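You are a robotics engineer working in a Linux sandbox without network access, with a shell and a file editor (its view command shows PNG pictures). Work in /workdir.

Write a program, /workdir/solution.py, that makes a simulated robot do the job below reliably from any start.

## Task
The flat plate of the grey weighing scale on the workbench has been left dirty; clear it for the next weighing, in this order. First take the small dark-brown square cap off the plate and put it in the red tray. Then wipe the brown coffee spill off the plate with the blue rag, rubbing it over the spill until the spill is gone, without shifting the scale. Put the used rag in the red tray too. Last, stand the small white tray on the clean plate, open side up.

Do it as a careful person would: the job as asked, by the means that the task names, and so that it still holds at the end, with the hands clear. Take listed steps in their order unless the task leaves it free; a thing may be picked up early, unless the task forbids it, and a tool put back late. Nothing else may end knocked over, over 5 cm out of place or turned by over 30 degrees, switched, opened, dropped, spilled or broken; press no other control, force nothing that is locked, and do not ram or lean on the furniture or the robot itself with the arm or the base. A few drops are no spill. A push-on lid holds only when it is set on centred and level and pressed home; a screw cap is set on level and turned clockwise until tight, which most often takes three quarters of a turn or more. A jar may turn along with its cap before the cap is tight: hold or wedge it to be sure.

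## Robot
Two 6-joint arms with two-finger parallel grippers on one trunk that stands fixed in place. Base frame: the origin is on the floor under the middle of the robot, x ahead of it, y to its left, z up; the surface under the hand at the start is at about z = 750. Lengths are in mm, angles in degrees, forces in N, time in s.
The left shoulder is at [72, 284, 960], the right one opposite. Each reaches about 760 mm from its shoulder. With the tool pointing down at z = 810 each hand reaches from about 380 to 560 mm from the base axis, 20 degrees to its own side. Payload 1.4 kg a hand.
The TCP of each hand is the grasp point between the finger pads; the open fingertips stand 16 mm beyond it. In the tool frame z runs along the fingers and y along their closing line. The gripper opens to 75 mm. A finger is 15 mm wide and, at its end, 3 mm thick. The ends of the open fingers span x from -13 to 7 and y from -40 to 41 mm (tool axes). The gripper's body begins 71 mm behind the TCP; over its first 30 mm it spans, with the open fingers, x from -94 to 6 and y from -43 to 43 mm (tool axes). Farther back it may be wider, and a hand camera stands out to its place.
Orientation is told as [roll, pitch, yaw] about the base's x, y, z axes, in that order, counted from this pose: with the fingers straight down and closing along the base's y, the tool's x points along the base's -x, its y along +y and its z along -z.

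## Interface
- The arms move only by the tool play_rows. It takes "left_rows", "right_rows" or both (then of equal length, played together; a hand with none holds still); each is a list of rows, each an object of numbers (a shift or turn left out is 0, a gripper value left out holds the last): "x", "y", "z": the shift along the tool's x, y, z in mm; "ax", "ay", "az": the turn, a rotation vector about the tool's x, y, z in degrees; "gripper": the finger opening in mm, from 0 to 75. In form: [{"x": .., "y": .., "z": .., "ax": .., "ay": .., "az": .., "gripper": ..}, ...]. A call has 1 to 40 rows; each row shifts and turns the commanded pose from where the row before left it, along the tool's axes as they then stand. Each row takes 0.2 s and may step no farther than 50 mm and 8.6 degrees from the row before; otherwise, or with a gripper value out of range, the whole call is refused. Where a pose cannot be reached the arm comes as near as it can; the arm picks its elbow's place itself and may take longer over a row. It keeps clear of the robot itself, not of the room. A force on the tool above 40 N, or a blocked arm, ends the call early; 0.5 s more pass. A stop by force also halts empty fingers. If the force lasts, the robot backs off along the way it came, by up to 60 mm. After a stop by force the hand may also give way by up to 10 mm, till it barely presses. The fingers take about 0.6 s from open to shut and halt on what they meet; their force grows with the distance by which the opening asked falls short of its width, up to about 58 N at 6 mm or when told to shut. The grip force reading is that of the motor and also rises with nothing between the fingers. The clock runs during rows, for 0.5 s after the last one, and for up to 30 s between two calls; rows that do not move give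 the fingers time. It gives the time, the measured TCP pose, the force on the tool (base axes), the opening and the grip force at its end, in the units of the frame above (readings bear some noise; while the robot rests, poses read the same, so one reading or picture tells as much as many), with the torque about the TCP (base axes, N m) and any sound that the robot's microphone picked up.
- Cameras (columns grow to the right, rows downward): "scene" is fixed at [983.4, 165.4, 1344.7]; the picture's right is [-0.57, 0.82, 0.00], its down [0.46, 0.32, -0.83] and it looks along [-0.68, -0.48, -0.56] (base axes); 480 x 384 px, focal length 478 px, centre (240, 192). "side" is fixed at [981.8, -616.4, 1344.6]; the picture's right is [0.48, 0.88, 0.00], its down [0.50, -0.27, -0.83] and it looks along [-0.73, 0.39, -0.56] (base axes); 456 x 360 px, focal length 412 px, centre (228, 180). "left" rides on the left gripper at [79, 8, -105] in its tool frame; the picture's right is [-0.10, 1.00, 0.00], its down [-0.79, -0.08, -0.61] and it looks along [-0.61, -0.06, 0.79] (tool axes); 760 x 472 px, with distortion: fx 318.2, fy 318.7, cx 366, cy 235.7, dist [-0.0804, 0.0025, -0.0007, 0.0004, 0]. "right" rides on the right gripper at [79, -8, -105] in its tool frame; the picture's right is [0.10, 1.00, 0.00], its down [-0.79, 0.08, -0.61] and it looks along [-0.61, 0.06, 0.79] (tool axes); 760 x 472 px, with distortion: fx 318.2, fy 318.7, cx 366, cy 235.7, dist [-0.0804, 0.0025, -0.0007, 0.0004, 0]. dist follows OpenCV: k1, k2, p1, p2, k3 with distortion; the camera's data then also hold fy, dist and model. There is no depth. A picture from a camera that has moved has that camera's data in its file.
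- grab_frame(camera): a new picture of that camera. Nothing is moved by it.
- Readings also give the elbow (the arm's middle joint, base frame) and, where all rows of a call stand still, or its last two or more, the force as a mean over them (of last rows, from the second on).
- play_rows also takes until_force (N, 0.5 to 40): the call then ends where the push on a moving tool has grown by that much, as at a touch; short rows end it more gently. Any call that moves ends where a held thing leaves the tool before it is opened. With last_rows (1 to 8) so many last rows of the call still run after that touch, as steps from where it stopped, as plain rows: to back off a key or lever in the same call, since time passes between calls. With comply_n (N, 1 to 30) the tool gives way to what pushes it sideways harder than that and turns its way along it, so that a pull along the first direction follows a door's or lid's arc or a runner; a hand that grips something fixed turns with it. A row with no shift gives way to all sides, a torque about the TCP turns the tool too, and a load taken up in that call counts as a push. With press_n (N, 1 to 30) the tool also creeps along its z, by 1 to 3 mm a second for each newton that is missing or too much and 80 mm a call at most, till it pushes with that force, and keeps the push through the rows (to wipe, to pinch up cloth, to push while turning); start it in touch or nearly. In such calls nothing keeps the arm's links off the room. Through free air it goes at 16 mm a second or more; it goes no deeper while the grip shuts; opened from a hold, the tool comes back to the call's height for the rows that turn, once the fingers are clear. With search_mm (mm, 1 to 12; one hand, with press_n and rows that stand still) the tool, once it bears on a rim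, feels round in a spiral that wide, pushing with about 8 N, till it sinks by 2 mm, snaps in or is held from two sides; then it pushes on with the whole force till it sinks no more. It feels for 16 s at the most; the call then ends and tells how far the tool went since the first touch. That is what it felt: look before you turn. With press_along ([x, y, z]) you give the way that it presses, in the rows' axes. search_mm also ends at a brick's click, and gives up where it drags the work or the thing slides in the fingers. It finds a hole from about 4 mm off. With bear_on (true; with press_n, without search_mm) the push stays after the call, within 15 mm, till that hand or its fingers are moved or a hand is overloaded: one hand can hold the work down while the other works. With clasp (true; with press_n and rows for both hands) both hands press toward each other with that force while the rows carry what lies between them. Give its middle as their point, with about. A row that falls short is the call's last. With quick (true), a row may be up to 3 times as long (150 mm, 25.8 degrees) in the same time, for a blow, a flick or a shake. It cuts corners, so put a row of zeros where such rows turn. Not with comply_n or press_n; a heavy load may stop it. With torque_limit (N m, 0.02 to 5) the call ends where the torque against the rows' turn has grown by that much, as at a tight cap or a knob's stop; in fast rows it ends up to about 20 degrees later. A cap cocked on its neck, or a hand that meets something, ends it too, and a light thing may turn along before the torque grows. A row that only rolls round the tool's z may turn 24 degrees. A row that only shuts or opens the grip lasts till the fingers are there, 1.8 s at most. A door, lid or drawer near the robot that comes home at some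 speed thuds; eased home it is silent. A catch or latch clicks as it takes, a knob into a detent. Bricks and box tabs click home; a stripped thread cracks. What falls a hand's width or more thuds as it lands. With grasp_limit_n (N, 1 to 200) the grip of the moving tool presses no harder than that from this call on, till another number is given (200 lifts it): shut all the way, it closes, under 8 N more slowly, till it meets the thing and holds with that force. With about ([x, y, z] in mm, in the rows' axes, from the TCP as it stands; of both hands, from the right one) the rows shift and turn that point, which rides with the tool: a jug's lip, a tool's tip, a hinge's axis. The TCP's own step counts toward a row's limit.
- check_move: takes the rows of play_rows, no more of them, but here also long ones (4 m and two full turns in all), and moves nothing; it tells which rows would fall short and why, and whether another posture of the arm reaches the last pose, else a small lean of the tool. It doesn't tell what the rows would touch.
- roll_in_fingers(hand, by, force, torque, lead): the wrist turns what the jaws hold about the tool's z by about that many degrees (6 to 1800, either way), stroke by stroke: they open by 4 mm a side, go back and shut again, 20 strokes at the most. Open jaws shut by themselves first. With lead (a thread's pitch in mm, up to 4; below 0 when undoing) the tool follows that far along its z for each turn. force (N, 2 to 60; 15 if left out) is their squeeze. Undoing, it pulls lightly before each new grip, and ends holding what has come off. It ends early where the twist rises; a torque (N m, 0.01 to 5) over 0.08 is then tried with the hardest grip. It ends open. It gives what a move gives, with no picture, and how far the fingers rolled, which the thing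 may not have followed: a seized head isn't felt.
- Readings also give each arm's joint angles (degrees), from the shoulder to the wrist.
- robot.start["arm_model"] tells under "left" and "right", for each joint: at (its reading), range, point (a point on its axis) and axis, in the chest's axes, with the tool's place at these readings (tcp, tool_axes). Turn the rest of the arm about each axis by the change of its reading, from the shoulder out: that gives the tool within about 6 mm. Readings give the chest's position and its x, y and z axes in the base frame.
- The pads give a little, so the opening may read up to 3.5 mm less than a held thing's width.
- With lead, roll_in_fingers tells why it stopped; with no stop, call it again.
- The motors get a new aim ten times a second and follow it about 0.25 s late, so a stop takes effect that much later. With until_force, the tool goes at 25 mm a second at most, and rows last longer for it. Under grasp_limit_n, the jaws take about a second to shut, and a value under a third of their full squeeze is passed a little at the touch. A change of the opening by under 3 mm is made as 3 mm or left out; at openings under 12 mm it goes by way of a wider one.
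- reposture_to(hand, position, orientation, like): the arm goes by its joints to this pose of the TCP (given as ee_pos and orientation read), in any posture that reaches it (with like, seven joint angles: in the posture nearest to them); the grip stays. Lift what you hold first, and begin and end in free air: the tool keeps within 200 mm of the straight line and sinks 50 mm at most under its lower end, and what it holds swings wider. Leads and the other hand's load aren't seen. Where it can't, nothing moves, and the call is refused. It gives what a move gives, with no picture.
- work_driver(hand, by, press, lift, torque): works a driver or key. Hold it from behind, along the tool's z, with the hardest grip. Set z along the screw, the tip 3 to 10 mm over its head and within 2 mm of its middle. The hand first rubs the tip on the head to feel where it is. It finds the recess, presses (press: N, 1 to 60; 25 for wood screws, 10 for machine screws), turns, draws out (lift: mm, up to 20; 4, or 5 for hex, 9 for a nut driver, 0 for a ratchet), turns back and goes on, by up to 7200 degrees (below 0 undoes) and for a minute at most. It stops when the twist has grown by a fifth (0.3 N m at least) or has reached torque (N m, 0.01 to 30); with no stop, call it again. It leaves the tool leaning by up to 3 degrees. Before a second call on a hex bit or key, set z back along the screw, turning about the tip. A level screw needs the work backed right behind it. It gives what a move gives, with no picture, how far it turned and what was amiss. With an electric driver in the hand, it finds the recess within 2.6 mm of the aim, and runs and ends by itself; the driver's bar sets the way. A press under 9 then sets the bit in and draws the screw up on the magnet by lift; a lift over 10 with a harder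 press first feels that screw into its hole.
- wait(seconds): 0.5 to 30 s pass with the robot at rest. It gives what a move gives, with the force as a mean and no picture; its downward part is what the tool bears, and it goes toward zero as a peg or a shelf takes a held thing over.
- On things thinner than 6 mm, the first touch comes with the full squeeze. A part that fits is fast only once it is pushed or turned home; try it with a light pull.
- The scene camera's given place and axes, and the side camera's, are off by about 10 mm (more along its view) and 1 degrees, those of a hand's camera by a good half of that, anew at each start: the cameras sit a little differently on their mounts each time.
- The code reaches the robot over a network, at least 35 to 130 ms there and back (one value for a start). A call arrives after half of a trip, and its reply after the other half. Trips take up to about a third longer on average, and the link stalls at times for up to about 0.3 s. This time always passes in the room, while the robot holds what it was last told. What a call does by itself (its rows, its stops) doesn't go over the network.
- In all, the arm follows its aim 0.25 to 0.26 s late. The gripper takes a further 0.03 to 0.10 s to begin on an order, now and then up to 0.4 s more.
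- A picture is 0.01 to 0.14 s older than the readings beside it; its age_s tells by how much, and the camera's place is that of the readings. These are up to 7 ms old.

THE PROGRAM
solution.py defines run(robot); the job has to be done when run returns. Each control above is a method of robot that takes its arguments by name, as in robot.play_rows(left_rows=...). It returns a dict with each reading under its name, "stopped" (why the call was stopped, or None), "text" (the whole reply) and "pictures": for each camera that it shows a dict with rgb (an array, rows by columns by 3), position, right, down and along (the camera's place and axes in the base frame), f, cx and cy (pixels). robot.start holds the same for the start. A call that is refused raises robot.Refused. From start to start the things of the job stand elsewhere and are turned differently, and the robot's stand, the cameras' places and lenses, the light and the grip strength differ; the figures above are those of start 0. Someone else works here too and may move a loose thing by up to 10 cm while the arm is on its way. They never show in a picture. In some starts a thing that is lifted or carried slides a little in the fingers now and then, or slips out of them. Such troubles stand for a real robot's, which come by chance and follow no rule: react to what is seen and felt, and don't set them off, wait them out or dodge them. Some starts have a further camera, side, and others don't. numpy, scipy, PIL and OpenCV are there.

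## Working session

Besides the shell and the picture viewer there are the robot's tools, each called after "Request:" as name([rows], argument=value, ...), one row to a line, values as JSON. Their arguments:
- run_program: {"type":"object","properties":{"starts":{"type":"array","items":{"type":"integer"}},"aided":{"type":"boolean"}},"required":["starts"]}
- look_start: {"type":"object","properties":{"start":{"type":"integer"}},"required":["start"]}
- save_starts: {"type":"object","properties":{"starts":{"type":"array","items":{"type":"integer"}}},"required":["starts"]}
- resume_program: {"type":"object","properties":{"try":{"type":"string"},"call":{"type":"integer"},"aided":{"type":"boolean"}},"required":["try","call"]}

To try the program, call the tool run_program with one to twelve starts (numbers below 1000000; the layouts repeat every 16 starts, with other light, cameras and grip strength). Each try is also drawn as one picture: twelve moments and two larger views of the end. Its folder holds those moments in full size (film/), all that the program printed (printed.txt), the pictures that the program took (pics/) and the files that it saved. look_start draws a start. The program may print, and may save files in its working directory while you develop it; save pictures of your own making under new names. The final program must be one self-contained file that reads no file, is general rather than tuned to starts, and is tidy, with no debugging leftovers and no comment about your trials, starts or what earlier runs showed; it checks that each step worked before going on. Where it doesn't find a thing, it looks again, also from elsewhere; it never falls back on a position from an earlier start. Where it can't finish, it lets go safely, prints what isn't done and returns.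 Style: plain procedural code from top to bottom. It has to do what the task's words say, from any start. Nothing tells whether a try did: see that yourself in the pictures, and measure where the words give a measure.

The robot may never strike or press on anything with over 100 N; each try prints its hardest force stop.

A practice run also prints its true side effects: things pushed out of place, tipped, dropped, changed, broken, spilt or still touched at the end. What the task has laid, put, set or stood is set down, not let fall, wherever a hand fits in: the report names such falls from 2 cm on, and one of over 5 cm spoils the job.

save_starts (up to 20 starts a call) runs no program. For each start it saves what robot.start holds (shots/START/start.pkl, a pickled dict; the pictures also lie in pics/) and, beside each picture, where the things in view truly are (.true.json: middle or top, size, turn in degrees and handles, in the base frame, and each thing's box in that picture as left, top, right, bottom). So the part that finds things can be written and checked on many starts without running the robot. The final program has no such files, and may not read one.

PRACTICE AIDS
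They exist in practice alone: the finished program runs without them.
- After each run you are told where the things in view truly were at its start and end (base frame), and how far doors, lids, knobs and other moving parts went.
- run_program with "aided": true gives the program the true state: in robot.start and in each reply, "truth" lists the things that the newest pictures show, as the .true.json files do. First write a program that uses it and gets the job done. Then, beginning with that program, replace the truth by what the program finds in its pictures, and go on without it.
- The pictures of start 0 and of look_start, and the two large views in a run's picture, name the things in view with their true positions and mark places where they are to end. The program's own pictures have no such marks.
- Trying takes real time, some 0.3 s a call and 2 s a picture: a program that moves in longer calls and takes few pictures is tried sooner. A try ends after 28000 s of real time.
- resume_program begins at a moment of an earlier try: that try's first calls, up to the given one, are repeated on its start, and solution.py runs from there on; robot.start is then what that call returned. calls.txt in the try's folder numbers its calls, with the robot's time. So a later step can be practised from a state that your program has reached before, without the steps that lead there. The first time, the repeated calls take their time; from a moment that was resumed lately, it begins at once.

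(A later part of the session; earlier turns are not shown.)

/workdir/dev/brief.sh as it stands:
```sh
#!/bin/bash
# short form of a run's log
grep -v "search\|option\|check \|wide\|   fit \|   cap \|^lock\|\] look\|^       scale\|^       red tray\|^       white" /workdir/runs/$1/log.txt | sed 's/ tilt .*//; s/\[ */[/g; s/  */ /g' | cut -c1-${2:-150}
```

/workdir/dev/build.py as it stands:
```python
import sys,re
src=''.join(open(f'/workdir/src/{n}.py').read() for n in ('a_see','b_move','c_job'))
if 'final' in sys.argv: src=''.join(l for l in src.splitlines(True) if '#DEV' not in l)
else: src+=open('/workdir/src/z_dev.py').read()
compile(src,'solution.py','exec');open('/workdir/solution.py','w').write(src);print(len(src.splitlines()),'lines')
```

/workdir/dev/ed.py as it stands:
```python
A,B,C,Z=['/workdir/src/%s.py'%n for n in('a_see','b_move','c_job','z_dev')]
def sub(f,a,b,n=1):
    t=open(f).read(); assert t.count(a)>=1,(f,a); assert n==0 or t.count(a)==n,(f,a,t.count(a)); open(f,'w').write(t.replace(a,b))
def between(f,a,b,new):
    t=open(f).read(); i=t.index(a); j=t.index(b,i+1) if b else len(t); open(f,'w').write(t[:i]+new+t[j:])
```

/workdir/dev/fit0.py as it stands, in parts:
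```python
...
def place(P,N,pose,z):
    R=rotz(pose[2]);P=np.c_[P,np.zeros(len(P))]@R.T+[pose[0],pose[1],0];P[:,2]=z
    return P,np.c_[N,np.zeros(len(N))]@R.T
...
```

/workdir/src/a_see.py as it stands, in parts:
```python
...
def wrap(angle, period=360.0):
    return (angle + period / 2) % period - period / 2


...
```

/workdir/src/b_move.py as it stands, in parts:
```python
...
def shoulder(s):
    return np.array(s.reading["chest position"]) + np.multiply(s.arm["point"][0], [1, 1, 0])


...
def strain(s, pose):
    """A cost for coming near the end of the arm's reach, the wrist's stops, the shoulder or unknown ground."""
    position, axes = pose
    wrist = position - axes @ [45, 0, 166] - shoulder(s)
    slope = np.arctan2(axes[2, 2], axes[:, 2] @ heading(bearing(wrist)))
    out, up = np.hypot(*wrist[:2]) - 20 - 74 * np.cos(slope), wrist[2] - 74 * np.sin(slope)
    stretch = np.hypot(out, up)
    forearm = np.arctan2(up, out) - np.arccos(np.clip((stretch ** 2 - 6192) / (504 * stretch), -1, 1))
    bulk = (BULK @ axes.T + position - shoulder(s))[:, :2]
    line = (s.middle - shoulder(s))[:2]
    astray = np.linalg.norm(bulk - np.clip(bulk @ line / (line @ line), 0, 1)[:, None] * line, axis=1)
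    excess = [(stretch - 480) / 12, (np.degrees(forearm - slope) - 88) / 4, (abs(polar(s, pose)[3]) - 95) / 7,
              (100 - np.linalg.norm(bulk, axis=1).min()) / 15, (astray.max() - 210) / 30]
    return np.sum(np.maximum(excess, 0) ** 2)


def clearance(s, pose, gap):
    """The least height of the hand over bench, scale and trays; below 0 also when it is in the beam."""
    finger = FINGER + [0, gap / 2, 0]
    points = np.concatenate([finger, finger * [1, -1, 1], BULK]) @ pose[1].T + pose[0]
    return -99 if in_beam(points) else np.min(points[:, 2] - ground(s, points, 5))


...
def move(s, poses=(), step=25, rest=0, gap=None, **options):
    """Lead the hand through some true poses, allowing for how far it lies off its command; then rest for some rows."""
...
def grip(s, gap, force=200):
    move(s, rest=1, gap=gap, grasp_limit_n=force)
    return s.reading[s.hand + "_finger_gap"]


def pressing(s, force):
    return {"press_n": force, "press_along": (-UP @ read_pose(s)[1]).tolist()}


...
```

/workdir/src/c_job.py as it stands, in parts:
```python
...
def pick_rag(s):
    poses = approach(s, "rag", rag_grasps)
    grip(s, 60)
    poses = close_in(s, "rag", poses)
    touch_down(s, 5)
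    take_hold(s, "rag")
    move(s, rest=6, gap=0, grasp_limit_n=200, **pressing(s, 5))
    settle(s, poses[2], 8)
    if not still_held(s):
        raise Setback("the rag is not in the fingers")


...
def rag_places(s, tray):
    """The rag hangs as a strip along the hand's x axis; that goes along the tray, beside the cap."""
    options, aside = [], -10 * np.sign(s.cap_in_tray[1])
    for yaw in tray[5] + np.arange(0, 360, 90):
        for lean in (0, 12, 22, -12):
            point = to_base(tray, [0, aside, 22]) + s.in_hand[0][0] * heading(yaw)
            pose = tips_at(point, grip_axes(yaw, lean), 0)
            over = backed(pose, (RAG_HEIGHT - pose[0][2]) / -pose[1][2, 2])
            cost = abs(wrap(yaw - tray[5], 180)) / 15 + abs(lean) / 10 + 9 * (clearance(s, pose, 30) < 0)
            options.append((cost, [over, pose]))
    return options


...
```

View /workdir/runs/013_start1/film.png

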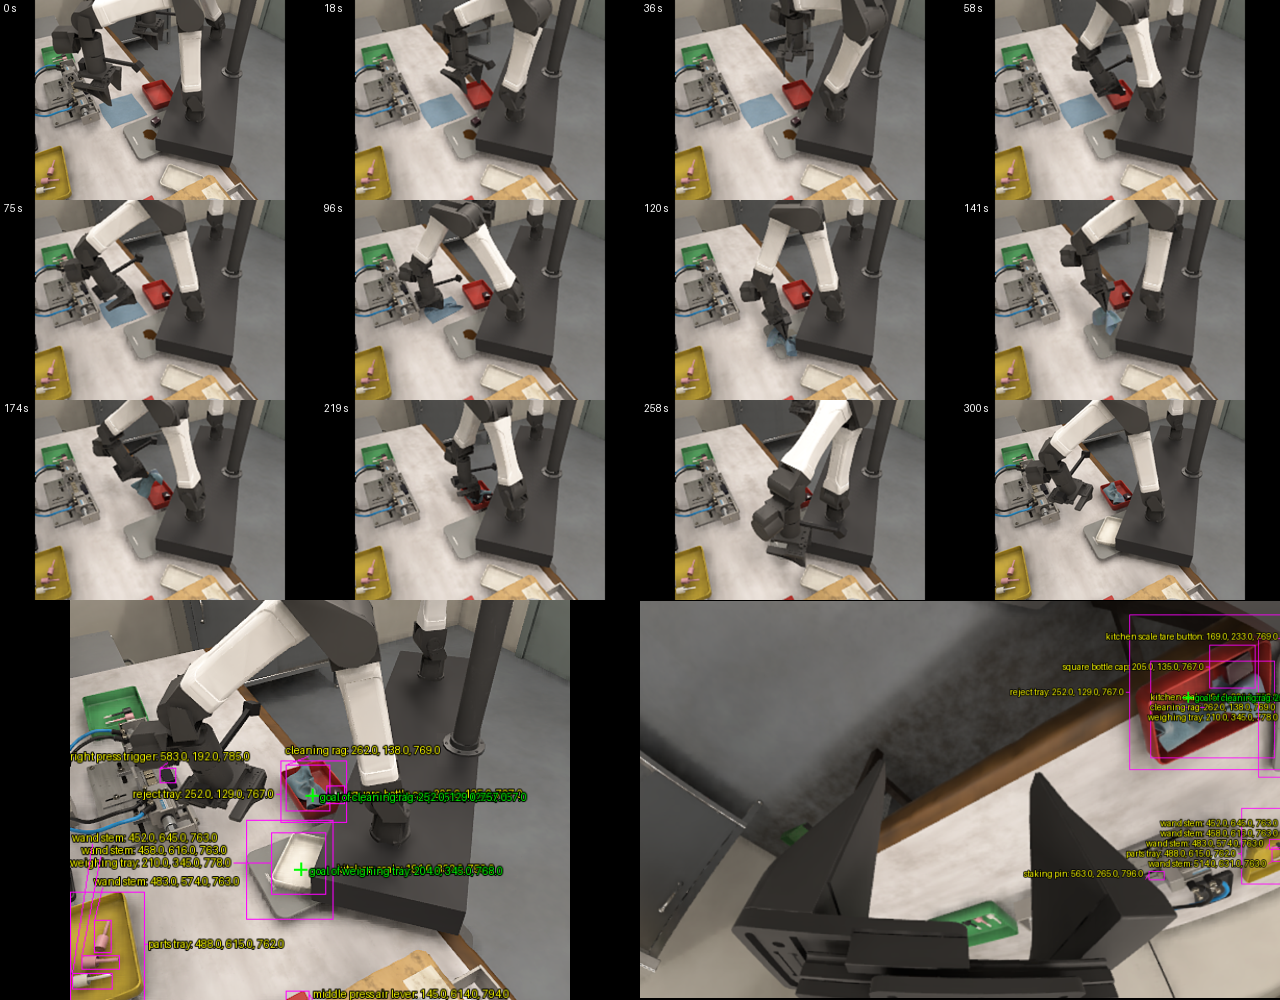

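```bash
cd /workdir; dev/brief.sh 013_start1 140 | awk '/wipe the plate/{f=1} f' | head -150
```

```text
===== wipe the plate and put the rag in the red tray
 [60] 73.8 move [306.7 247.6 879.3] [59.3 0.8 17.4 0.1] off [-2.4 -3.6 -1.4] F [-2.5, -2.3, -0.3] gap 74.7 0.1 
 [61] 75.2 move [313.1 306.8 900.4] [49.3 0.4 15.1 0.1] off [1.6 -2.2 -0.4] F [0.0, -2.6, -1.4] gap 74.7 0.1 
 brown max 0.100
 plate: unseen 0.06946162359221404 max 0.10000002384185791
 stain 1974 (-1.547377347946167, 30.885786056518555) 28.71683692932129
 rag 5284 0.79 0.87 [387.8 243.4 750. 0. 0. 45. ]
 rag [387.8 243.4 750. 0. 0. 45. ] err [12.8 -1.6 0. ] yaw -45.0 rel [3.4 -0.7 -0.1]
 [65] 79.1 move [384.4 239.7 848.6] [56.1 -1.9 0.3 -0. ] off [1.2 1.6 -6.6] F [-5.3, 2.7, 0.3] gap 74.7 0.2 
 [66] 79.9 move [386.7 241.2 841.6] [55.4 -0.3 -0.3 0. ] off [-1.1 0. 0.4] F [-2.5, 0.3, 1.3] gap 74.7 0.2 
 rag 5518 0.68 0.87 [386.5 243.8 750. 0. 0. 45. ]
 rag [386.5 243.8 750. 0. 0. 45. ] err [11.5 -1.2 0. ] yaw -45.0 rel [2.9 -0.5 -0. ]
 approach rag 1.2998785330329419
 [68] 81.4 move [384.7 245. 841.1] [54.4 0.4 -0.2 -0. ] off F [-2.2, 0.8, -0.2] gap 59.7 0.0 
 [69] 82.1 move [384.5 242.1 841.5] [54.8 0.3 -0.2 -0. ] off [-0.1 -0.4 0.5] F [-3.0, 1.1, -1.1] gap 59.7 0.1 
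 close in rag 0.0
 [70] 83.3 move [389.1 241.2 813.4] [55.1 -0.4 -0.5 0. ] off [-4.7 0.4 -4.4] F [2.2, 0.3, 1.6] gap 59.7 0.1 
 [71] 84.0 move [382.8 241.5 807.9] [55.3 -0.2 0. -0. ] off [1.7 0.2 1.1] F [0.2, 0.2, 1.9] gap 59.7 0.0 
 rag 4968 0.62 0.78 [385.7 243.1 750. 0. 0. 45. ]
 rag [385.7 243.1 750. 0. 0. 45. ] err [10.7 -1.9 0. ] yaw -45.0 rel [2.8 -1.5 -0. ]
 close in rag 1.075687543962351
 [73] 85.5 move [384.5 241.1 782.1] [55.4 -0.2 0.1 -0. ] off [-0.9 -0.1 -0.1] F [-0.9, 0.7, 2.2] gap 59.7 0.1 
 rag 4619 0.58 0.75 [385.1 243.3 750. 0. 0. 45. ]
 rag [385.1 243.3 750. 0. 0. 45. ] err [10.1 -1.7 0. ] yaw -45.0 rel [2.3 -1.7 -0. ]
 close in rag 0.6588311626870244
 [75] 87.9 move [384.8 240.4 769.2] [55.4 -0.1 0.1 -0. ] off F [-1.8, 0.2, 5.6] gap 59.7 0.0 press 
 [76] 89.6 move [384.8 240.4 769.1] [55.4 -0.1 0.1 -0. ] off F [-1.1, 1.4, 6.9] gap 59.7 0.0 press 
 [77] 96.2 move [385.9 238.3 769.2] [55.7 -0.8 0.5 -0. ] off F [-0.4, 0.4, 7.6] gap 3.3 12.6 press 
 [78] 98.5 move [375.1 242.1 876.3] [55.5 1.2 0.8 0. ] off [7.9 -0.9 18.7] F [1.8, 0.2, -1.9] gap 3.3 12.8 
 [79] 99.5 move [384.3 241.6 895.6] [55.4 0.3 -0.1 -0. ] off [-1.3 -0.4 -0.6] F [4.4, 0.2, -0.2] gap 3.3 12.1 
 [82] 102.6 move [318. 305.9 897.9] [0.7 0.5 5.2 0. ] off [-1.8 1. -2.8] F [3.7, -0.6, 0.8] gap 3.3 12.3 
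 [83] 104.8 move [234.3 343.8 897.2] [-54.6 0.2 11.5 0. ] off [3. -2. -2.2] F [3.3, 0.3, 0.3] gap 3.3 12.3 
 approach scale 1.6045407722488534
 [85] 107.6 move [222.5 355.9 797.6] [-60.2 0.3 12.2 0. ] off [-2.5 -0.6 -1.2] F [-0.1, -0.7, 1.8] gap 3.3 12.3 
 [86] 109.4 move [222.9 356.3 787.8] [-60.4 0.4 12.3 0. ] off F [-0.3, -1.5, 8.3] gap 3.3 12.3 press 
 [87] 111.1 move [222.9 356.3 787.8] [-60.4 0.4 12.4 0. ] off F [-0.2, -1.7, 8.5] gap 3.3 11.5 press 
 [88] 119.7 move [228.6 382.9 787.1] [-67.4 -2.1 14.2 -0.3] off [10. -59. 0.7] F [3.1, -5.4, 11.2] gap 3.0 12.5 press 
 [89] 126.8 move [225.6 330.6 787.2] [-52.8 0.3 15.7 0. ] off [13. -6.7 0.5] F [-4.9, 1.5, 4.4] gap 3.0 12.2 press 
 [90] 128.0 move [240.8 319.6 807.9] [-47.9 0.1 12.6 0. ] off [-9.3 5.4 8.2] F [0.0, 0.5, -3.6] gap 3.0 11.9 
 [91] 128.8 move [234.5 322.2 816.2] [-49.4 0.3 14.8 0. ] off [-3. 2.8 -0. ] F [3.4, -0.4, -2.6] gap 3.0 12.5 
 [92] 130.5 move [233.6 343.7 894.5] [-55.1 0.1 12.9 0. ] off [2.3 -2. 0.5] F [-1.0, -0.4, -2.0] gap 3.0 12.4 
 [95] 133.6 move [269.1 298.3 900.6] [-1.1 -0.2 4.9 -0. ] off [-0.5 -0.6 -2.5] F [-2.2, 0.1, -0.3] gap 3.3 11.9 
 [96] 134.9 move [284.2 268.4 900.4] [27.3 -0.6 0.3 -0. ] off [-2.9 0.9 -0.4] F [0.6, 0.6, -0.1] gap 3.3 12.3 
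 brown max 0.022
 plate: unseen 0.0 max 0.02201417274773121
 [100] 139.2 move [254.8 320.5 895.9] [-26.7 0.6 7.4 0. ] off [-0.6 0.6 1.4] F [1.9, -0.8, -0.2] gap 3.3 12.0 
 [101] 140.7 move [233.5 342.8 895.6] [-54.6 -0.1 11.8 -0. ] off [2.4 -1.2 -0.6] F [3.9, 1.2, 1.3] gap 3.0 12.1 
 approach scale 0.1547526129974492
 [103] 143.6 move [222.4 354.4 798.6] [-59.7 0.4 11.6 0. ] off [-2.5 0.8 -2.2] F [-1.8, -0.3, 2.6] gap 3.0 12.0 
 [104] 145.3 move [221.8 355. 788.7] [-60. 0.2 12. 0. ] off F [-1.3, -2.0, 6.1] gap 3.0 11.7 press 
 [105] 147.1 move [221.7 355. 788.7] [-60. 0.2 12. 0. ] off F [0.0, -1.7, 7.5] gap 3.0 12.2 press 
 [106] 155.7 move [229.1 382.5 788.1] [-66.8 -2. 14. -0.2] off [9.5 -58.6 0.6] F [4.3, -5.2, 10.5] gap 3.0 12.4 press 
 [107] 162.8 move [225.4 331.4 788.1] [-52.6 0.2 15.5 0. ] off [13.2 -7.5 0.5] F [-3.2, 0.3, 4.6] gap 3.0 12.6 press 
 [108] 164.0 move [241.1 320.3 808. ] [-47.6 0. 12.5 0. ] off [-9.8 5.6 9. ] F [-0.9, 1.1, -3.0] gap 3.3 12.0 
 [109] 164.7 move [234.1 324. 817.3] [-49.7 0.3 14.5 0. ] off [-2.8 1.9 -0.3] F [-1.0, 1.2, -0.7] gap 3.0 12.0 
 [110] 166.5 move [233.7 342.1 894.6] [-54.3 0.2 12.9 0. ] off [2.1 -0.6 0.4] F [1.5, -1.4, -1.4] gap 3.3 12.3 
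 [113] 169.2 move [282.6 277.3 895.3] [0.6 0.3 16.6 0. ] off [-1.7 -1.2 -0.9] F [-3.4, 1.2, -1.0] gap 3.3 12.1 
 [114] 171.4 move [300.1 184.4 895.2] [57.8 0.4 21.9 0.1] off [-1.1 -0.3 -0.3] F [-1.2, 1.3, 0.4] gap 3.3 12.5 
 [115] 172.3 move [296.7 157.6 892.5] [72.3 0.5 22.5 0.1] off [0.7 0.8 2.5] F [-1.9, 1.6, -0.3] gap 3.3 12.2 
 approach red tray 1.5188925540472749
 [117] 173.6 move [295.7 158.8 895. ] [72.7 -0.1 21.9 -0. ] off [0.5 -0.3 0. ] F [5.4, 0.0, -0.1] gap 3.3 12.3 
 [118] 175.2 move [281.7 142.5 845.1] [77.3 -0.8 21.7 -0.1] off [-1.8 1.6 -3.8] F [-5.2, 0.7, -0.5] gap 3.3 12.0 
 [119] 175.9 move [279.5 142.9 841.5] [77.1 -0.1 22.2 -0. ] off [0.4 1.2 -0.1] F [-0.9, 0.7, 1.0] gap 3.3 12.2 
 [120] 177.3 move [265.9 127.8 794. ] [81.2 -0.8 22.6 -0.2] off [-2.2 1.9 -6.3] F [1.9, 0.3, 5.6] gap 3.3 12.7 
 [121] 178.0 move [264.7 125.6 792.5] [82.3 -0.5 22.6 -0.1] off [-1.1 4.1 -4.8] F [1.4, 1.1, 9.3] gap 3.3 12.1 
 [122] 178.8 move [264.5 126.5 791.7] [82.3 -0.6 22.8 -0.1] off [-0.8 3.2 -4. ] F [-0.8, -0.1, 9.9] gap 3.3 12.1 
 [123] 179.6 move [263.1 125.6 791.3] [82.3 -0.8 23. -0.2] off [0.6 4.1 -3.6] F [2.0, -0.9, 12.7] gap 3.3 12.9 
 [124] 180.3 move [263.4 126.7 791. ] [82.2 -0.7 22.9 -0.1] off [0.3 3. -3.3] F [-1.0, -1.1, 13.9] gap 3.3 12.4 
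 [125] 181.3 move [259.9 127.7 790.7] [82.6 -0. 23.3 -0. ] off F [-1.7, 0.0, 14.2] gap 19.8 0.1 
 [126] 182.4 move [261.5 143.4 792.8] [78.9 2.6 21.1 0.5] off [5.7 -9.1 20.8] F [-3.1, -1.8, -0.1] gap 20.1 0.0 
 [127] 183.4 move [269.6 139.7 807.8] [79. 0.9 21.4 0.2] off [-2.3 -5.3 5.8] F [0.9, -1.5, -2.3] gap 20.1 0.0 
 [128] 184.1 move [269.2 134.7 813.6] [80.1 -0.3 22.8 -0.1] off [-2. -0.3 -0. ] F [3.4, -1.3, -3.3] gap 20.1 0.1 
 [129] 185.3 move [277.8 144.3 849.8] [77.4 0.3 23.7 0.1] off [1.2 0.6 0.5] F [-0.5, -0.7, -2.4] gap 20.1 0.0 
 [130] 186.5 move [277.9 144.8 850.2] [77.3 0.4 23.8 0.1] off F [-1.5, -0.3, -1.8] gap 75.0 0.1 
 [132] 189.2 move [302.7 225.2 877.6] [26.5 -0.3 17.3 -0. ] off [-0.2 1.1 -0.9] F [-1.1, -1.3, -1.7] gap 75.0 0.0 
 [133] 190.6 move [305.1 266.2 891.5] [0.8 -0.1 14.5 -0. ] off [-0.8 1.2 -1.5] F [-2.3, -2.2, -0.5] gap 75.0 0.0 
 rag in tray 1309 152
!!!!! the rag is not in the red tray
 [135] 191.9 move [304.5 263.4 891.8] [1. -0.8 14.4 -0.1] off F [0.5, -0.4, -1.3] gap 75.0 0.0 
===== wipe the plate and put the rag in the red tray
 [138] 195.8 move [307.9 313. 900.8] [47.7 1.7 15.2 0.2] off [0.4 -6.8 -0.8] F [1.6, -0.4, -0.8] gap 75.0 0.1 
 [139] 196.6 move [308.9 307.6 900.8] [49.9 0. 15.1 0. ] off [-0.5 -1.4 -0.8] F [5.4, 1.8, 0.9] gap 75.0 0.1 
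 brown max 0.019
 plate: unseen 0.0837185079096413 max 0.019132370129227638
 [142] 201.1 move [276.8 231.1 898.9] [-2. -1.2 -7.1 0.1] off [0.1 5. -3.8] F [2.4, -0.1, 0.6] gap 75.0 0.0 
 [143] 203.5 move [240.7 196.8 892.1] [-46.4 -0.4 -20.5 0.1] off [0.8 -0.9 -2.1] F [3.4, -2.6, 0.9] gap 75.0 0.1 
 rag in tray 1271 193
 rag 1647 -0.69 0.41 [193.9 205. 750. 0. 0. 0. ]
 rag [271.9 127. 752.7 0. 0. 36.5] err [17.9 -17. 2.7] yaw 36.5 rel [19.8 -5.4 1.9]
 [147] 207.1 move [252.7 165.7 868.4] [8.5 -0.7 -11.8 0.1] off [2.9 2.5 1.6] F [0.4, -0.5, 0.5] gap 75.0 0.0 
 [148] 209.3 move [269.9 133.3 850. ] [61.7 0.2 -3.5 -0. ] off [-2.7 0.9 -0.2] F [-3.1, 1.7, 0.5] gap 75.0 0.0 
 [149] 210.2 move [271.7 125.1 845.6] [76.2 0. -0.2 -0. ] off [-2.2 0.1 -0.9] F [-0.4, -1.0, 0.3] gap 75.0 0.0 
 rag 2025 -0.42 0.45 [197.6 75.1 750. 0. 0. 75. ]
 rag [271.9 127. 752.7 0. 0. 36.5] err [17.9 -17. 2.7] yaw 36.5 rel [19.6 -5.2 1.9]
 approach rag 0.0
 [151] 211.8 move [271.2 126.8 844.2] [75.8 0.4 -0.3 -0. ] off F [-1.9, 0.1, 0.4] gap 60.0 0.1 
 close in rag 0.0
 [152] 213.0 move [271.9 124.5 812.8] [76.3 0.3 -0.4 -0. ] off [-2.3 0.7 -1.1] F [0.2, -0.2, 0.5] gap 60.0 0.1 
 rag 1841 -0.32 0.49 [353.7 217.3 750. 0. 0. 66. ]
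 rag [271.9 127. 752.7 0. 0. 36.5] err [17.9 -17. 2.7] yaw 36.5 rel [19.6 -5.3 1.8]
 close in rag 0.0
 [154] 214.6 move [269.6 123.9 785.9] [76.7 -0.2 0.3 -0. ] off [-0.1 1.3 -1.2] F [0.1, 0.0, 2.9] gap 60.0 0.1 
 rag 1018 -0.22 0.46 [325.6 171. 750. 0. 0. 63. ]
 rag [271.9 127. 752.7 0. 0. 36.5] err [18.9 -17. 2.7] yaw 36.5 rel [20.2 -4.6 1.7]
 close in rag 0.0
 [156] 217.1 move [268.6 124.8 772.5] [76.9 -0.1 0.7 -0. ] off F [-1.2, 1.0, 7.3] gap 60.0 0.1 press 
 [157] 218.8 move [268.1 124.7 772. ] [76.9 0. 0.8 0. ] off F [-0.9, 0.1, 8.6] gap 60.0 0.9 press 
 [158] 222.4 move [264.4 125.3 771.3] [76.9 0.2 1.7 0. ] off F [0.1, 0.3, 8.6] gap 3.9 55.7 press 
 [159] 224.7 move [271. 128. 881.2] [76.1 0.3 -0.5 -0. ] off [-1.5 -2.7 13.8] F [1.5, -0.3, -2.4] gap 3.9 56.8 
 [160] 225.5 move [270.3 125. 896.6] [76.1 -0.1 -0.5 0. ] off [-0.8 0.2 -1.6] F [-3.0, 2.7, -3.3] gap 3.9 55.8 
 [163] 229.0 move [262.3 134.8 898.8] [20.9 -0.2 -0.6 0. ] off [2.1 0.5 -3.1] F [-2.2, 2.4, -0.9] gap 3.9 55.7 
 [164] 230.8 move [262.1 140.2 894.5] [-9.6 -0.3 0. -0. ] off [-0.8 0.8 0.5] F [2.9, -1.6, -0.4] gap 3.6 56.3 
 approach red tray 1.3571413451205205
 [166] 232.6 move [262.7 139.2 845.9] [-9.8 -0.1 -0.6 0. ] off [-0.4 2.5 -4.5] F [0.0, 1.3, 2.0] gap 3.6 55.8 
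 [167] 233.3 move [261.4 141.6 841.2] [-10. 0.1 -0. -0. ] off [0.9 0.1 0.2] F [-0.3, -0.6, 1.4] gap 3.6 55.6 
 [168] 234.7 move [263.2 140.9 788.3] [-10.1 0.2 -0.2 -0. ] off [-0.9 0.8 -0.5] F [-0.8, 0.2, 2.6] gap 3.6 55.9 
 [169] 235.7 move [262.7 141.7 787.3] [-10.3 0. 0.1 0. ] off F [-1.3, 0.2, 1.1] gap 19.8 0.1 
 [170] 236.6 move [260.3 143.7 806.5] [-10.5 -0.1 1. -0. ] off [2.4 -2.1 5.8] F [-0.4, -0.2, -2.4] gap 19.8 0.1 
 [171] 237.4 move [262. 142.2 812.7] [-10.6 0.2 0.2 0. ] off [0.7 -0.6 -0.4] F [-0.3, -0.3, -2.7] gap 19.8 0.0 
 [172] 238.5 move [262.9 141.3 853.6] [-10.3 -0.2 -0.1 0. ] off [-0.1 0.3 -1.2] F [-0.3, 0.0, -1.3] gap 19.8 0.1 
 [173] 239.7 move [263.5 140.6 854. ] [-10.3 -0.1 -0.4 0. ] off F [1.2, -1.0, -1.5] gap 74.4 0.1 
 [175] 242.3 move [302.9 249. 883.5] [-3. 1.4 12.1 0.2] off [-0.4 -1.5 -0.7] F [-3.5, -1.1, -2.8] gap 74.4 0.0 
 [176] 243.3 move [304.7 277.1 889.5] [-0.3 0.8 15.1 0.1] off [-0.3 -1.7 0.5] F [-0.8, -0.7, -0.6] gap 74.4 0.0 
 rag in tray 1575 0
 [180] 247.7 move [343.4 302.7 895.3] [55.7 1.5 6.1 0.1] off [-1.7 -2.2 1.3] F [3.1, -1.1, -1.8] gap 74.4 0.0 
 [181] 249.4 move [359.9 317.3 901.9] [83.6 -0.5 0.3 -0. ] off [-1.4 -0.6 -1.9] F [2.1, 0.4, -0.3] gap 74.4 0.0 
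 brown max 0.041
 plate: unseen 0.12095566694876636 max 0.04125550016760826
===== stand the white tray on the plate
 [185] 253.8 move [293.8 427.9 901.3] [28.4 0.2 -0.2 -0. ] off [-2.7 -1.8 -3.2] F [2.2, -0.7, 1.7] gap 74.4 0.0 
 [186] 255.9 move [189.2 485.9 890.3] [-29.6 0.4 1.2 0. ] off [3.9 -1.4 3.2] F [3.3, 1.1, 0.7] gap 74.4 0.0 
 [187] 257.7 move [115. 495.3 891.3] [-71.4 0.5 0.6 0. ] off [2.4 -3.1 -1.3] F [2.8, 0.2, -1.2] gap 74.4 0.0 
 [191] 261.1 move [108.2 529.4 838.6] [-85.2 1.8 20.8 0.3] off [1. 1.7 -2.1] F [-1.3, 0.5, 3.1] gap 74.4 0.0 
 approach white tray 0.8041179066750159
 [193] 262.9 move [108.4 528.6 836.3] [-85.5 1.4 21.1 0.3] off F [0.6, 1.0, 0.1] gap 29.7 0.2 
 [194] 263.8 move [109.1 530.9 835.5] [-85.3 -0. 22. -0. ] off [0.8 0.6 1. ] F [-0.6, 0.6, -1.4] gap 29.7 0.0 
 close in white tray 0.0
 [195] 265.0 move [99.4 534.1 806.4] [-87.6 0.2 21.9 0. ] off [-2.8 -1. -3. ] F [1.2, -0.4, 0.5] gap 29.7 0.1 
 [196] 265.7 move [96.5 533.3 803.3] [-88.3 0.2 21.9 0. ] off [0.2 -0.1 0.1] F [0.8, -0.3, 1.3] gap 29.7 0.0 
 close in white tray 1.5383596275261178
 [198] 267.4 move [84.5 535.5 775.5] [-90.6 -0.1 22.1 -0. ] off [0.2 0.1 0.7] F [1.7, -0.2, 2.4] gap 29.7 0.2 
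 close in white tray 1.0699465165407012
 [200] 270.0 move [83.4 536. 775.7] [-90.8 -0.1 22. -0. ] off F [0.3, -0.7, 2.2] gap 2.4 33.6 
 [201] 271.2 move [83.4 534.8 810.5] [-90.9 -0.6 22.1 -0.1] off [1.2 1.8 5.7] F [0.5, 0.1, -2.0] gap 2.4 34.7 
 [202] 271.9 move [85.4 536.5 815.9] [-90.7 -0. 22.1 -0. ] off [-0.7 0.1 0.3] F [-0.8, 0.1, -3.4] gap 2.4 34.5 
 in hand 46 47 [59.3 501.2 790.4 -0.1 0.1 173. ] [61.7 500.8 790.9 1. 1. 173.2]
 [205] 273.7 move [148.9 548. 818.1] [-91.4 0.7 21.2 0.1] off [1.1 -0.9 -2.4] F [-4.1, -3.1, 0.5] gap 2.4 35.1 
 [206] 275.0 move [216.5 529.6 816.2] [-92.9 -0.3 21. -0.1] off [-1.7 1.1 -0.7] F [-3.7, -0.9, -0.2] gap 2.4 34.3 
 [207] 276.4 move [264.3 484.7 812.9] [-94. -1.1 20.9 -0.2] off [-0.5 0.4 2.5] F [4.5, 1.6, -1.7] gap 2.4 34.7 
 [208] 277.7 move [284.1 419.2 816.5] [-95.5 -0.7 20.6 -0.1] off [-0.7 1.5 -1.3] F [0.6, 0.9, -0.8] gap 2.4 34.2 
```

```bash
cd /workdir && awk '/\[110\]/{f=1} f{print} /\[113\]/{if(f)exit}' runs/013_start1/log.txt | sed 's/\[ */[/g; s/  */ /g' | cut -c1-230 | head -30; dev/brief.sh 013_start1 140 | tail -22; for r in 009_start22 010_start0 010_start15 011_start2; do grep -h "move" runs/$r/log.txt | grep -o "gap [0-3]\.[0-9] [0-9.]*" | awk '{printf "%s/%s ", $2,$3}' | cut -c1-200; echo; done; tail -3 runs/013_start1/calls.txt; nproc; uptime
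```

```text
 [110] 166.5 move [233.7 342.1 894.6] [-54.3 0.2 12.9 0. ] off [2.1 -0.6 0.4] F [1.5, -1.4, -1.4] gap 3.3 12.3 
 search scale 0.28 (array([200.9, 332.4, 750.2, -0.1, 0. , 315.2]), False)
 wide red tray 0.3 0.45 [256.5 122.5 750. 0. 0. 129. ]
 search red tray 0.3 (array([256.5, 122.5, 749.8, -0.4, 0. , 129.1]), False)
 search white tray -1.0 None
 fit {'scale': array([0.3, 0.3]), 'red tray': array([0.3, 0.4])}
 [111] look ['scale', 'red tray'] dq [0.4 -0.5 0. -0.2 -1.7 1.3 3.5] tcp err [7. -0. 0.5] mount [-0.6 -0.4 -0.4 5.4 8.5 -11.3]
 scale [199.1 332.4 750.2 -0.1 0. 315.2] err [8.1 0.4 0.2] yaw 0.2 rel [0. 0. 0.] tilt 0 
 red tray [256.7 122.5 749.8 -0.4 0. 131.3] err [9.7 -1.5 -0.2] yaw -0.7 rel [2.2 -0.7 -0.9] tilt 0 
 option 8.2 2.28 [264.9 129.8 787.7] [266.4 -39.7 -172.3 81. 0. 22. -0. ]
 check 0 0 9 16 every row is in reach
 [113] 169.2 move [282.6 277.3 895.3] [0.6 0.3 16.6 0. ] off [-1.7 -1.2 -0.9] F [-3.4, 1.2, -1.0] gap 3.3 12.1 
 [200] 270.0 move [83.4 536. 775.7] [-90.8 -0.1 22. -0. ] off F [0.3, -0.7, 2.2] gap 2.4 33.6 
 [201] 271.2 move [83.4 534.8 810.5] [-90.9 -0.6 22.1 -0.1] off [1.2 1.8 5.7] F [0.5, 0.1, -2.0] gap 2.4 34.7 
 [202] 271.9 move [85.4 536.5 815.9] [-90.7 -0. 22.1 -0. ] off [-0.7 0.1 0.3] F [-0.8, 0.1, -3.4] gap 2.4 34.5 
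 in hand 46 47 [59.3 501.2 790.4 -0.1 0.1 173. ] [61.7 500.8 790.9 1. 1. 173.2]
 [205] 273.7 move [148.9 548. 818.1] [-91.4 0.7 21.2 0.1] off [1.1 -0.9 -2.4] F [-4.1, -3.1, 0.5] gap 2.4 35.1 
 [206] 275.0 move [216.5 529.6 816.2] [-92.9 -0.3 21. -0.1] off [-1.7 1.1 -0.7] F [-3.7, -0.9, -0.2] gap 2.4 34.3 
 [207] 276.4 move [264.3 484.7 812.9] [-94. -1.1 20.9 -0.2] off [-0.5 0.4 2.5] F [4.5, 1.6, -1.7] gap 2.4 34.7 
 [208] 277.7 move [284.1 419.2 816.5] [-95.5 -0.7 20.6 -0.1] off [-0.7 1.5 -1.3] F [0.6, 0.9, -0.8] gap 2.4 34.2 
 [209] 279.1 move [271.4 353.5 815.8] [-96.2 0. 20.6 0. ] off [-0.2 1.1 -0.8] F [4.1, -1.2, -2.7] gap 2.4 33.9 
 [210] 280.1 move [256.4 325.3 814.9] [-96.9 -0.7 20.8 -0.1] off [-0.6 0.7 0. ] F [2.9, -0.9, -2.4] gap 2.4 34.3 
 in hand 45 46 [219.2 346.3 791.8 0.2 -0.4 90.7] [219.3 347.2 791.6 0.1 -0.2 91.3]
 [213] 281.5 move [253.7 324.1 815.3] [-97.3 -0.7 21.3 -0.1] off [1.4 0.4 -0.2] F [-0.2, -0.3, -1.3] gap 2.4 34.0 
 [214] 282.4 move [255.9 323.6 801.6] [-96.8 -0.2 21.1 -0. ] off [-0.9 0.9 -1.5] F [-0.6, -0.9, 0.3] gap 2.4 34.7 
 [215] 284.2 move [254.9 324.1 792.9] [-97.1 -0.6 21.2 -0.1] off F [-0.2, -1.1, 1.6] gap 2.4 34.2 press 
 [216] 286.0 move [255.1 324.2 791.9] [-97.1 -0.7 21.3 -0.1] off F [-0.8, -0.9, 4.4] gap 2.4 34.3 press 
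 [217] 286.9 move [255.9 323.9 791.2] [-97. -0.4 21.2 -0.1] off F [0.3, -1.2, 3.8] gap 26.4 0.1 
 [218] 287.9 move [254. 317.7 810.7] [-95.5 -0.9 21.6 -0.2] off [2.1 -2.9 3.9] F [1.1, 0.5, -2.7] gap 26.4 0.1 
 [219] 289.0 move [256.1 300.8 851.9] [-90.1 -0.5 21.1 -0.1] off [0.3 -0.4 -0.1] F [0.7, 1.2, -3.1] gap 26.4 0.0 
 [220] 290.2 move [256.4 299.8 852.2] [-89.9 -0.5 21. -0.1] off F [-0.6, 0.1, -1.6] gap 74.7 0.0 
 [222] 293.6 move [287.2 296.5 862.6] [-32. 0.7 20. 0.1] off [-1.8 1.5 2.2] F [-4.8, 1.3, 0.5] gap 74.7 0.0 
 [223] 296.5 move [313.9 297.7 875.4] [25.7 0.9 18.6 0.1] off [0.5 -1.9 2. ] F [-3.2, -1.4, 0.3] gap 74.7 0.0 
 [224] 299.5 move [344.1 295.4 889.6] [84.1 1.3 15.9 0.2] off [-0.6 -2.2 0.4] F [2.1, 1.0, -0.2] gap 74.7 0.1 
3.0/9.2 3.0/9.3 3.0/9.8 3.0/9.5 3.0/9.0 3.0/9.3 3.0/8.6 3.0/9.3 3.0/9.0 3.0/9.2 3.0/9.1 3.0/9.2 3.0/9.0 3.0/9.1 3.0/9.1 3.0/9.1 3.0/8.8 3.0/9.2 3.0/9.3 2.9/8.9 2.9/8.7 2.9/8.9 2.9/8.9 2.9/9.0 2.9/9.1 

3.2/12.9 3.0/13.0 3.0/13.3 3.0/13.2 3.0/13.3 3.0/13.2 3.0/13.2 3.0/12.7 3.0/13.2 3.0/12.7 3.0/13.3 3.0/13.3 3.0/13.1 3.0/13.0 3.0/13.0 3.0/12.7 3.0/13.7 3.0/13.2 3.0/13.5 3.0/12.9 3.0/12.9 3.0/12.7 3.

2.1/51.6 2.1/51.1 2.1/51.3 2.1/51.2 2.1/51.6 2.1/50.8 2.1/50.7 2.1/51.3 2.1/51.4 2.1/50.8 2.1/50.5 2.1/50.8 2.1/50.5 2.1/51.0 2.1/51.1 2.1/51.5 2.1/50.9 2.1/50.3 2.1/50.9 2.1/51.7 2.1/51.4 2.1/50.6 2.

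1.8/56.2 1.8/56.6 1.8/56.1 1.8/55.8 1.8/56.4 1.8/56.9 1.8/56.3 1.8/56.0 1.8/55.6 1.8/56.2 1.8/55.9 1.8/55.6 1.8/56.2 1.8/56.0 1.8/56.3 1.8/56.7 1.8/56.3 1.8/55.8 1.8/56.6 1.8/56.2 1.8/55.5 1.8/55.8 1.

223 296.5 s play_rows
224 299.5 s play_rows
225 299.5 s grab_frame
2
 12:19:17 up  2:50,  0 users,  load average: 0.08, 0.05, 0.00
```

```bash
cd /workdir && python3 - <<'EOF'
import sys; sys.path.insert(0,'dev')
from ed import *
sub(B,'''    line = (s.middle - shoulder(s))[:2]
    astray = np.linalg.norm(bulk - np.clip(bulk @ line / (line @ line), 0, 1)[:, None] * line, axis=1)
''','''    lines = [place[:2] - shoulder(s)[:2] for place in (s.middle, s.places.get("red tray", s.middle))]
    astray = np.min([np.linalg.norm(bulk - np.clip(bulk @ line / (line @ line), 0, 1)[:, None] * line, axis=1)
                     for line in lines], axis=0)
''')
sub(C,'''            cost = abs(wrap(yaw - tray[5], 180)) / 15 + abs(lean) / 10 + 9 * (clearance(s, pose, 30) < 0)
''','''            cost = abs(wrap(yaw - tray[5], 180)) / 10 + abs(lean) / 10 + max(0, 6 - clearance(s, pose, 22))
''')
sub(C,'''    move(s, rest=6, gap=0, grasp_limit_n=200, **pressing(s, 5))
''','''    move(s, rest=6, gap=0, grasp_limit_n=200, **pressing(s, 5))
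    grip(s, 0)
''')
EOF
python3 dev/build.py
```

```text
1375 lines
```

Request:
run_program(starts=[3,4,5,6], aided=true)

```text
start 3: the program ran to its end; ended at 247 s after 201 calls; force stops 0; side effects: none; picture: runs/014_start3/film.png
truly, at the start (base frame, mm): square bottle cap middle [395.0, -285.0, 781.0], turned -101.0 degrees; reject tray middle [270.0, -235.0, 767.0], turned -180.0 degrees; cleaning rag middle [258.0, -388.0, 751.0], its own corners [[337.0, -306.0, 751.0], [180.0, -309.0, 751.0], [181.0, -466.0, 753.0], [338.0, -463.0, 751.0]], 100% lying open; weighing tray middle [629.0, -341.0, 760.0], turned -75.0 degrees; kitchen scale pan top [450.0, -338.0, 768.0], turned -180.0 degrees; kitchen scale tare button middle [395.0, -234.0, 769.0], slid to -0.0 (shut 0.0, open 2.0); kitchen scale middle [450.0, -320.0, 759.0], turned -180.0 degrees; staking pin middle [139.0, -535.0, 796.0], slid to -0.0 (shut 0.0, open 6.0); right press trigger middle [73.0, -498.0, 785.0], slid to -0.0 (shut 0.0, open 3.0)
truly, at the end (base frame, mm): square bottle cap middle [271.0, -203.0, 767.0], turned -3.0 degrees; reject tray middle [270.0, -235.0, 767.0], turned -180.0 degrees; cleaning rag middle [273.0, -238.0, 766.0], its own corners [[341.0, -202.0, 755.0], [223.0, -207.0, 755.0], [231.0, -255.0, 755.0], [340.0, -257.0, 756.0]], 39% lying open; weighing tray middle [456.0, -339.0, 778.0], turned -90.0 degrees; kitchen scale pan top [450.0, -338.0, 768.0], turned -180.0 degrees; kitchen scale tare button middle [395.0, -234.0, 769.0], slid to -0.0 (shut 0.0, open 2.0); kitchen scale middle [450.0, -320.0, 759.0], turned -180.0 degrees; right press trigger middle [73.0, -498.0, 785.0], slid to -0.0 (shut 0.0, open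 3.0); middle press air lever middle [682.0, -486.0, 794.0], turned to 0.0 degrees (shut 90.0, open 0.0)
truly, parts that move: kitchen scale tare button slides from 0 (shut) to 2 (open) mm: -0 at the start, -0 to -0 on the way, -0 at the end; staking pin slides from 0 (shut) to 6 (open) mm: -0 at the start, -0 to -0 on the way, -0 at the end; right press trigger slides from 0 (shut) to 3 (open) mm: -0 at the start, -0 to -0 on the way, -0 at the end; middle press air lever turns from 90 (shut) to 0 (open) degrees: 0 at the start, 0 to 0 on the way, 0 at the end; middle press trigger slides from 0 (shut) to 3 (open) mm: -0 at the start, -0 to -0 on the way, -0 at the end
Done: cap and rag are in the red tray, and the white tray stands on the clean plate.

start 4: the program ran to its end; ended at 277 s after 216 calls; force stops 0; side effects: none; picture: runs/014_start4/film.png
truly, at the start (base frame, mm): square bottle cap middle [394.0, -319.0, 781.0], turned 60.0 degrees; reject tray middle [253.0, -241.0, 767.0], turned 178.0 degrees; cleaning rag middle [257.0, -388.0, 751.0], its own corners [[337.0, -306.0, 751.0], [180.0, -309.0, 751.0], [180.0, -466.0, 753.0], [338.0, -463.0, 751.0]], 100% lying open; weighing tray middle [623.0, -237.0, 760.0], turned 129.0 degrees; kitchen scale pan top [450.0, -338.0, 768.0], turned 180.0 degrees; kitchen scale middle [450.0, -320.0, 759.0], turned 180.0 degrees; kitchen scale tare button middle [395.0, -234.0, 769.0], slid to -0.0 (shut 0.0, open 2.0); right press trigger middle [73.0, -498.0, 785.0], slid to -0.0 (shut 0.0, open 3.0); wand stem middle [414.0, -698.0, 763.0], turned -115.0 degrees; wand stem middle [462.0, -710.0, 763.0], turned 157.0 degrees; parts tray middle [440.0, -730.0, 762.0],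 turned 177.0 degrees; middle press air lever middle [682.0, -487.0, 794.0], turned to 0.0 degrees (shut 90.0, open 0.0); wand stem middle [486.0, -726.0, 763.0], turned 164.0 degrees
truly, at the end (base frame, mm): square bottle cap middle [256.0, -209.0, 767.0], turned 176.0 degrees; reject tray middle [253.0, -241.0, 767.0], turned 178.0 degrees; cleaning rag middle [266.0, -396.0, 758.0], its own corners [[346.0, -360.0, 751.0], [209.0, -388.0, 751.0], [217.0, -453.0, 754.0], [327.0, -419.0, 751.0]], 47% lying open; weighing tray middle [623.0, -237.0, 760.0], turned 129.0 degrees; kitchen scale pan top [450.0, -338.0, 768.0], turned 180.0 degrees; kitchen scale middle [450.0, -320.0, 759.0], turned 180.0 degrees; kitchen scale tare button middle [395.0, -234.0, 769.0], slid to -0.0 (shut 0.0, open 2.0); right press trigger middle [73.0, -498.0, 785.0], slid to -0.0 (shut 0.0, open 3.0); wand stem middle [414.0, -698.0, 763.0], turned -115.0 degrees; wand stem middle [462.0, -710.0, 763.0], turned 157.0 degrees; parts tray middle [440.0, -730.0, 762.0], turned 177.0 degrees; flocked tip middle [272.0, -780.0, 757.0], turned 71.0 degrees; wand stem middle [486.0, -726.0, 763.0], turned 164.0 degrees; tip tray middle [265.0, -800.0, 757.0], turned -90.0 degrees; wand stem middle [432.0, -760.0, 763.0], turned -96.0 degrees; middle press air lever middle [682.0, -487.0, 794.0], turned to 0.0 degrees (shut 90.0, open 0.0)
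truly, parts that move: kitchen scale tare button slides from 0 (shut) to 2 (open) mm: -0 at the start, -0 to -0 on the way, -0 at the end; right press trigger slides from 0 (shut) to 3 (open) mm: -0 at the start, -0 to -0 on the way, -0 at the end; middle press air lever turns from 90 (shut) to 0 (open) degrees: 0 at the start, 0 to 0 on the way, 0 at the end; staking pin slides from 0 (shut) to 6 (open) mm: -0 at the start, -0 to -0 on the way, -0 at the end
Setback while trying to wipe the plate and put the rag in the red tray: the rag has moved
Setback while trying to wipe the plate and put the rag in the red tray: the rag has moved
Setback while trying to wipe the plate and put the rag in the red tray: the red tray does not stay put
Not done: wipe the plate and put the rag in the red tray; stand the white tray on the plate

start 5: the program ran to its end; ended at 233 s after 179 calls; force stops 0; side effects: none; picture: runs/014_start5/film.png
truly, at the start (base frame, mm): square bottle cap middle [402.0, -313.0, 781.0], turned -84.0 degrees; reject tray middle [270.0, -235.0, 767.0], turned 180.0 degrees; cleaning rag middle [257.0, -388.0, 751.0], its own corners [[337.0, -306.0, 751.0], [180.0, -309.0, 751.0], [180.0, -466.0, 753.0], [338.0, -463.0, 751.0]], 100% lying open; weighing tray middle [608.0, -435.0, 760.0], turned 98.0 degrees; kitchen scale pan top [450.0, -338.0, 768.0], turned 180.0 degrees; kitchen scale tare button middle [395.0, -234.0, 769.0], slid to -0.0 (shut 0.0, open 2.0); kitchen scale middle [450.0, -320.0, 759.0], turned 180.0 degrees; staking pin middle [139.0, -535.0, 796.0], slid to -0.0 (shut 0.0, open 6.0); right press trigger middle [73.0, -498.0, 785.0], slid to -0.0 (shut 0.0, open 3.0); staking pin middle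 [5.0, -535.0, 796.0], slid to -0.0 (shut 0.0, open 6.0)
truly, at the end (base frame, mm): square bottle cap middle [269.0, -206.0, 767.0], turned 0.0 degrees; reject tray middle [270.0, -235.0, 767.0], turned 180.0 degrees; cleaning rag middle [268.0, -251.0, 773.0], its own corners [[337.0, -279.0, 755.0], [208.0, -229.0, 755.0], [209.0, -286.0, 786.0], [283.0, -263.0, 755.0]], 28% lying open; weighing tray middle [450.0, -340.0, 778.0], turned -180.0 degrees; kitchen scale pan top [450.0, -338.0, 768.0], turned 180.0 degrees; kitchen scale middle [450.0, -320.0, 759.0], turned 180.0 degrees; kitchen scale tare button middle [395.0, -234.0, 769.0], slid to -0.0 (shut 0.0, open 2.0); wand stem middle [414.0, -698.0, 763.0], turned -115.0 degrees; middle press air lever middle [682.0, -487.0, 794.0], turned to 0.0 degrees (shut 90.0, open 0.0); wand stem middle [462.0, -710.0, 763.0], turned 157.0 degrees; parts tray middle [440.0, -730.0, 762.0], turned 177.0 degrees; wand stem middle [486.0, -726.0, 763.0], turned 164.0 degrees; staking pin middle [139.0, -535.0, 796.0], slid to -0.0 (shut 0.0, open 6.0); wand stem middle [432.0, -760.0, 763.0], turned -96.0 degrees; hex key middle [590.0, -720.0, 752.0], turned -100.0 degrees; right press trigger middle [73.0, -498.0, 785.0], slid to -0.0 (shut 0.0, open 3.0)
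truly, parts that move: kitchen scale tare button slides from 0 (shut) to 2 (open) mm: -0 at the start, -0 to -0 on the way, -0 at the end; staking pin slides from 0 (shut) to 6 (open) mm: -0 at the start, -0 to -0 on the way, -0 at the end; right press trigger slides from 0 (shut) to 3 (open) mm: -0 at the start, -0 to -0 on the way, -0 at the end; middle press air lever turns from 90 (shut) to 0 (open) degrees: 0 at the start, 0 to 0 on the way, 0 at the end
Done: cap and rag are in the red tray, and the white tray stands on the clean plate.

start 6: the program ran to its end; ended at 314 s after 254 calls; force stops 0; side effects: none; picture: runs/014_start6/film.png
truly, at the start (base frame, mm): square bottle cap middle [411.0, -293.0, 781.0], turned 136.0 degrees; reject tray middle [270.0, -235.0, 767.0], turned -180.0 degrees; cleaning rag middle [258.0, -388.0, 751.0], its own corners [[337.0, -306.0, 751.0], [180.0, -309.0, 751.0], [181.0, -466.0, 753.0], [338.0, -463.0, 751.0]], 100% lying open; weighing tray middle [621.0, -370.0, 760.0], turned -9.0 degrees; kitchen scale pan top [450.0, -338.0, 768.0], turned -180.0 degrees; kitchen scale tare button middle [395.0, -234.0, 769.0], slid to -0.0 (shut 0.0, open 2.0); kitchen scale middle [450.0, -320.0, 759.0], turned -180.0 degrees; right press trigger middle [73.0, -498.0, 785.0], slid to -0.0 (shut 0.0, open 3.0); wand stem middle [414.0, -697.0, 763.0], turned -115.0 degrees; wand stem middle [462.0, -710.0, 763.0], turned 157.0 degrees
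truly, at the end (base frame, mm): square bottle cap middle [271.0, -211.0, 767.0], turned -180.0 degrees; reject tray middle [270.0, -235.0, 767.0], turned -180.0 degrees; cleaning rag middle [271.0, -245.0, 769.0], its own corners [[343.0, -249.0, 790.0], [213.0, -258.0, 766.0], [216.0, -252.0, 755.0], [323.0, -265.0, 755.0]], 28% lying open; weighing tray middle [454.0, -343.0, 778.0], turned 1.0 degrees; kitchen scale pan top [450.0, -338.0, 768.0], turned -180.0 degrees; kitchen scale tare button middle [395.0, -234.0, 769.0], slid to -0.0 (shut 0.0, open 2.0); kitchen scale middle [450.0, -320.0, 759.0], turned -180.0 degrees; right press trigger middle [73.0, -498.0, 785.0], slid to -0.0 (shut 0.0, open 3.0); middle press air lever middle [682.0, -486.0, 794.0], turned to 0.0 degrees (shut 90.0, open 0.0)
truly, parts that move: kitchen scale tare button slides from 0 (shut) to 2 (open) mm: -0 at the start, -0 to -0 on the way, -0 at the end; right press trigger slides from 0 (shut) to 3 (open) mm: -0 at the start, -0 to -0 on the way, -0 at the end; middle press air lever turns from 90 (shut) to 0 (open) degrees: 0 at the start, 0 to 0 on the way, 0 at the end; staking pin slides from 0 (shut) to 6 (open) mm: -0 at the start, -0 to -0 on the way, -0 at the end
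Setback while trying to wipe the plate and put the rag in the red tray: the red tray does not stay put
Done: cap and rag are in the red tray, and the white tray stands on the clean plate.
```

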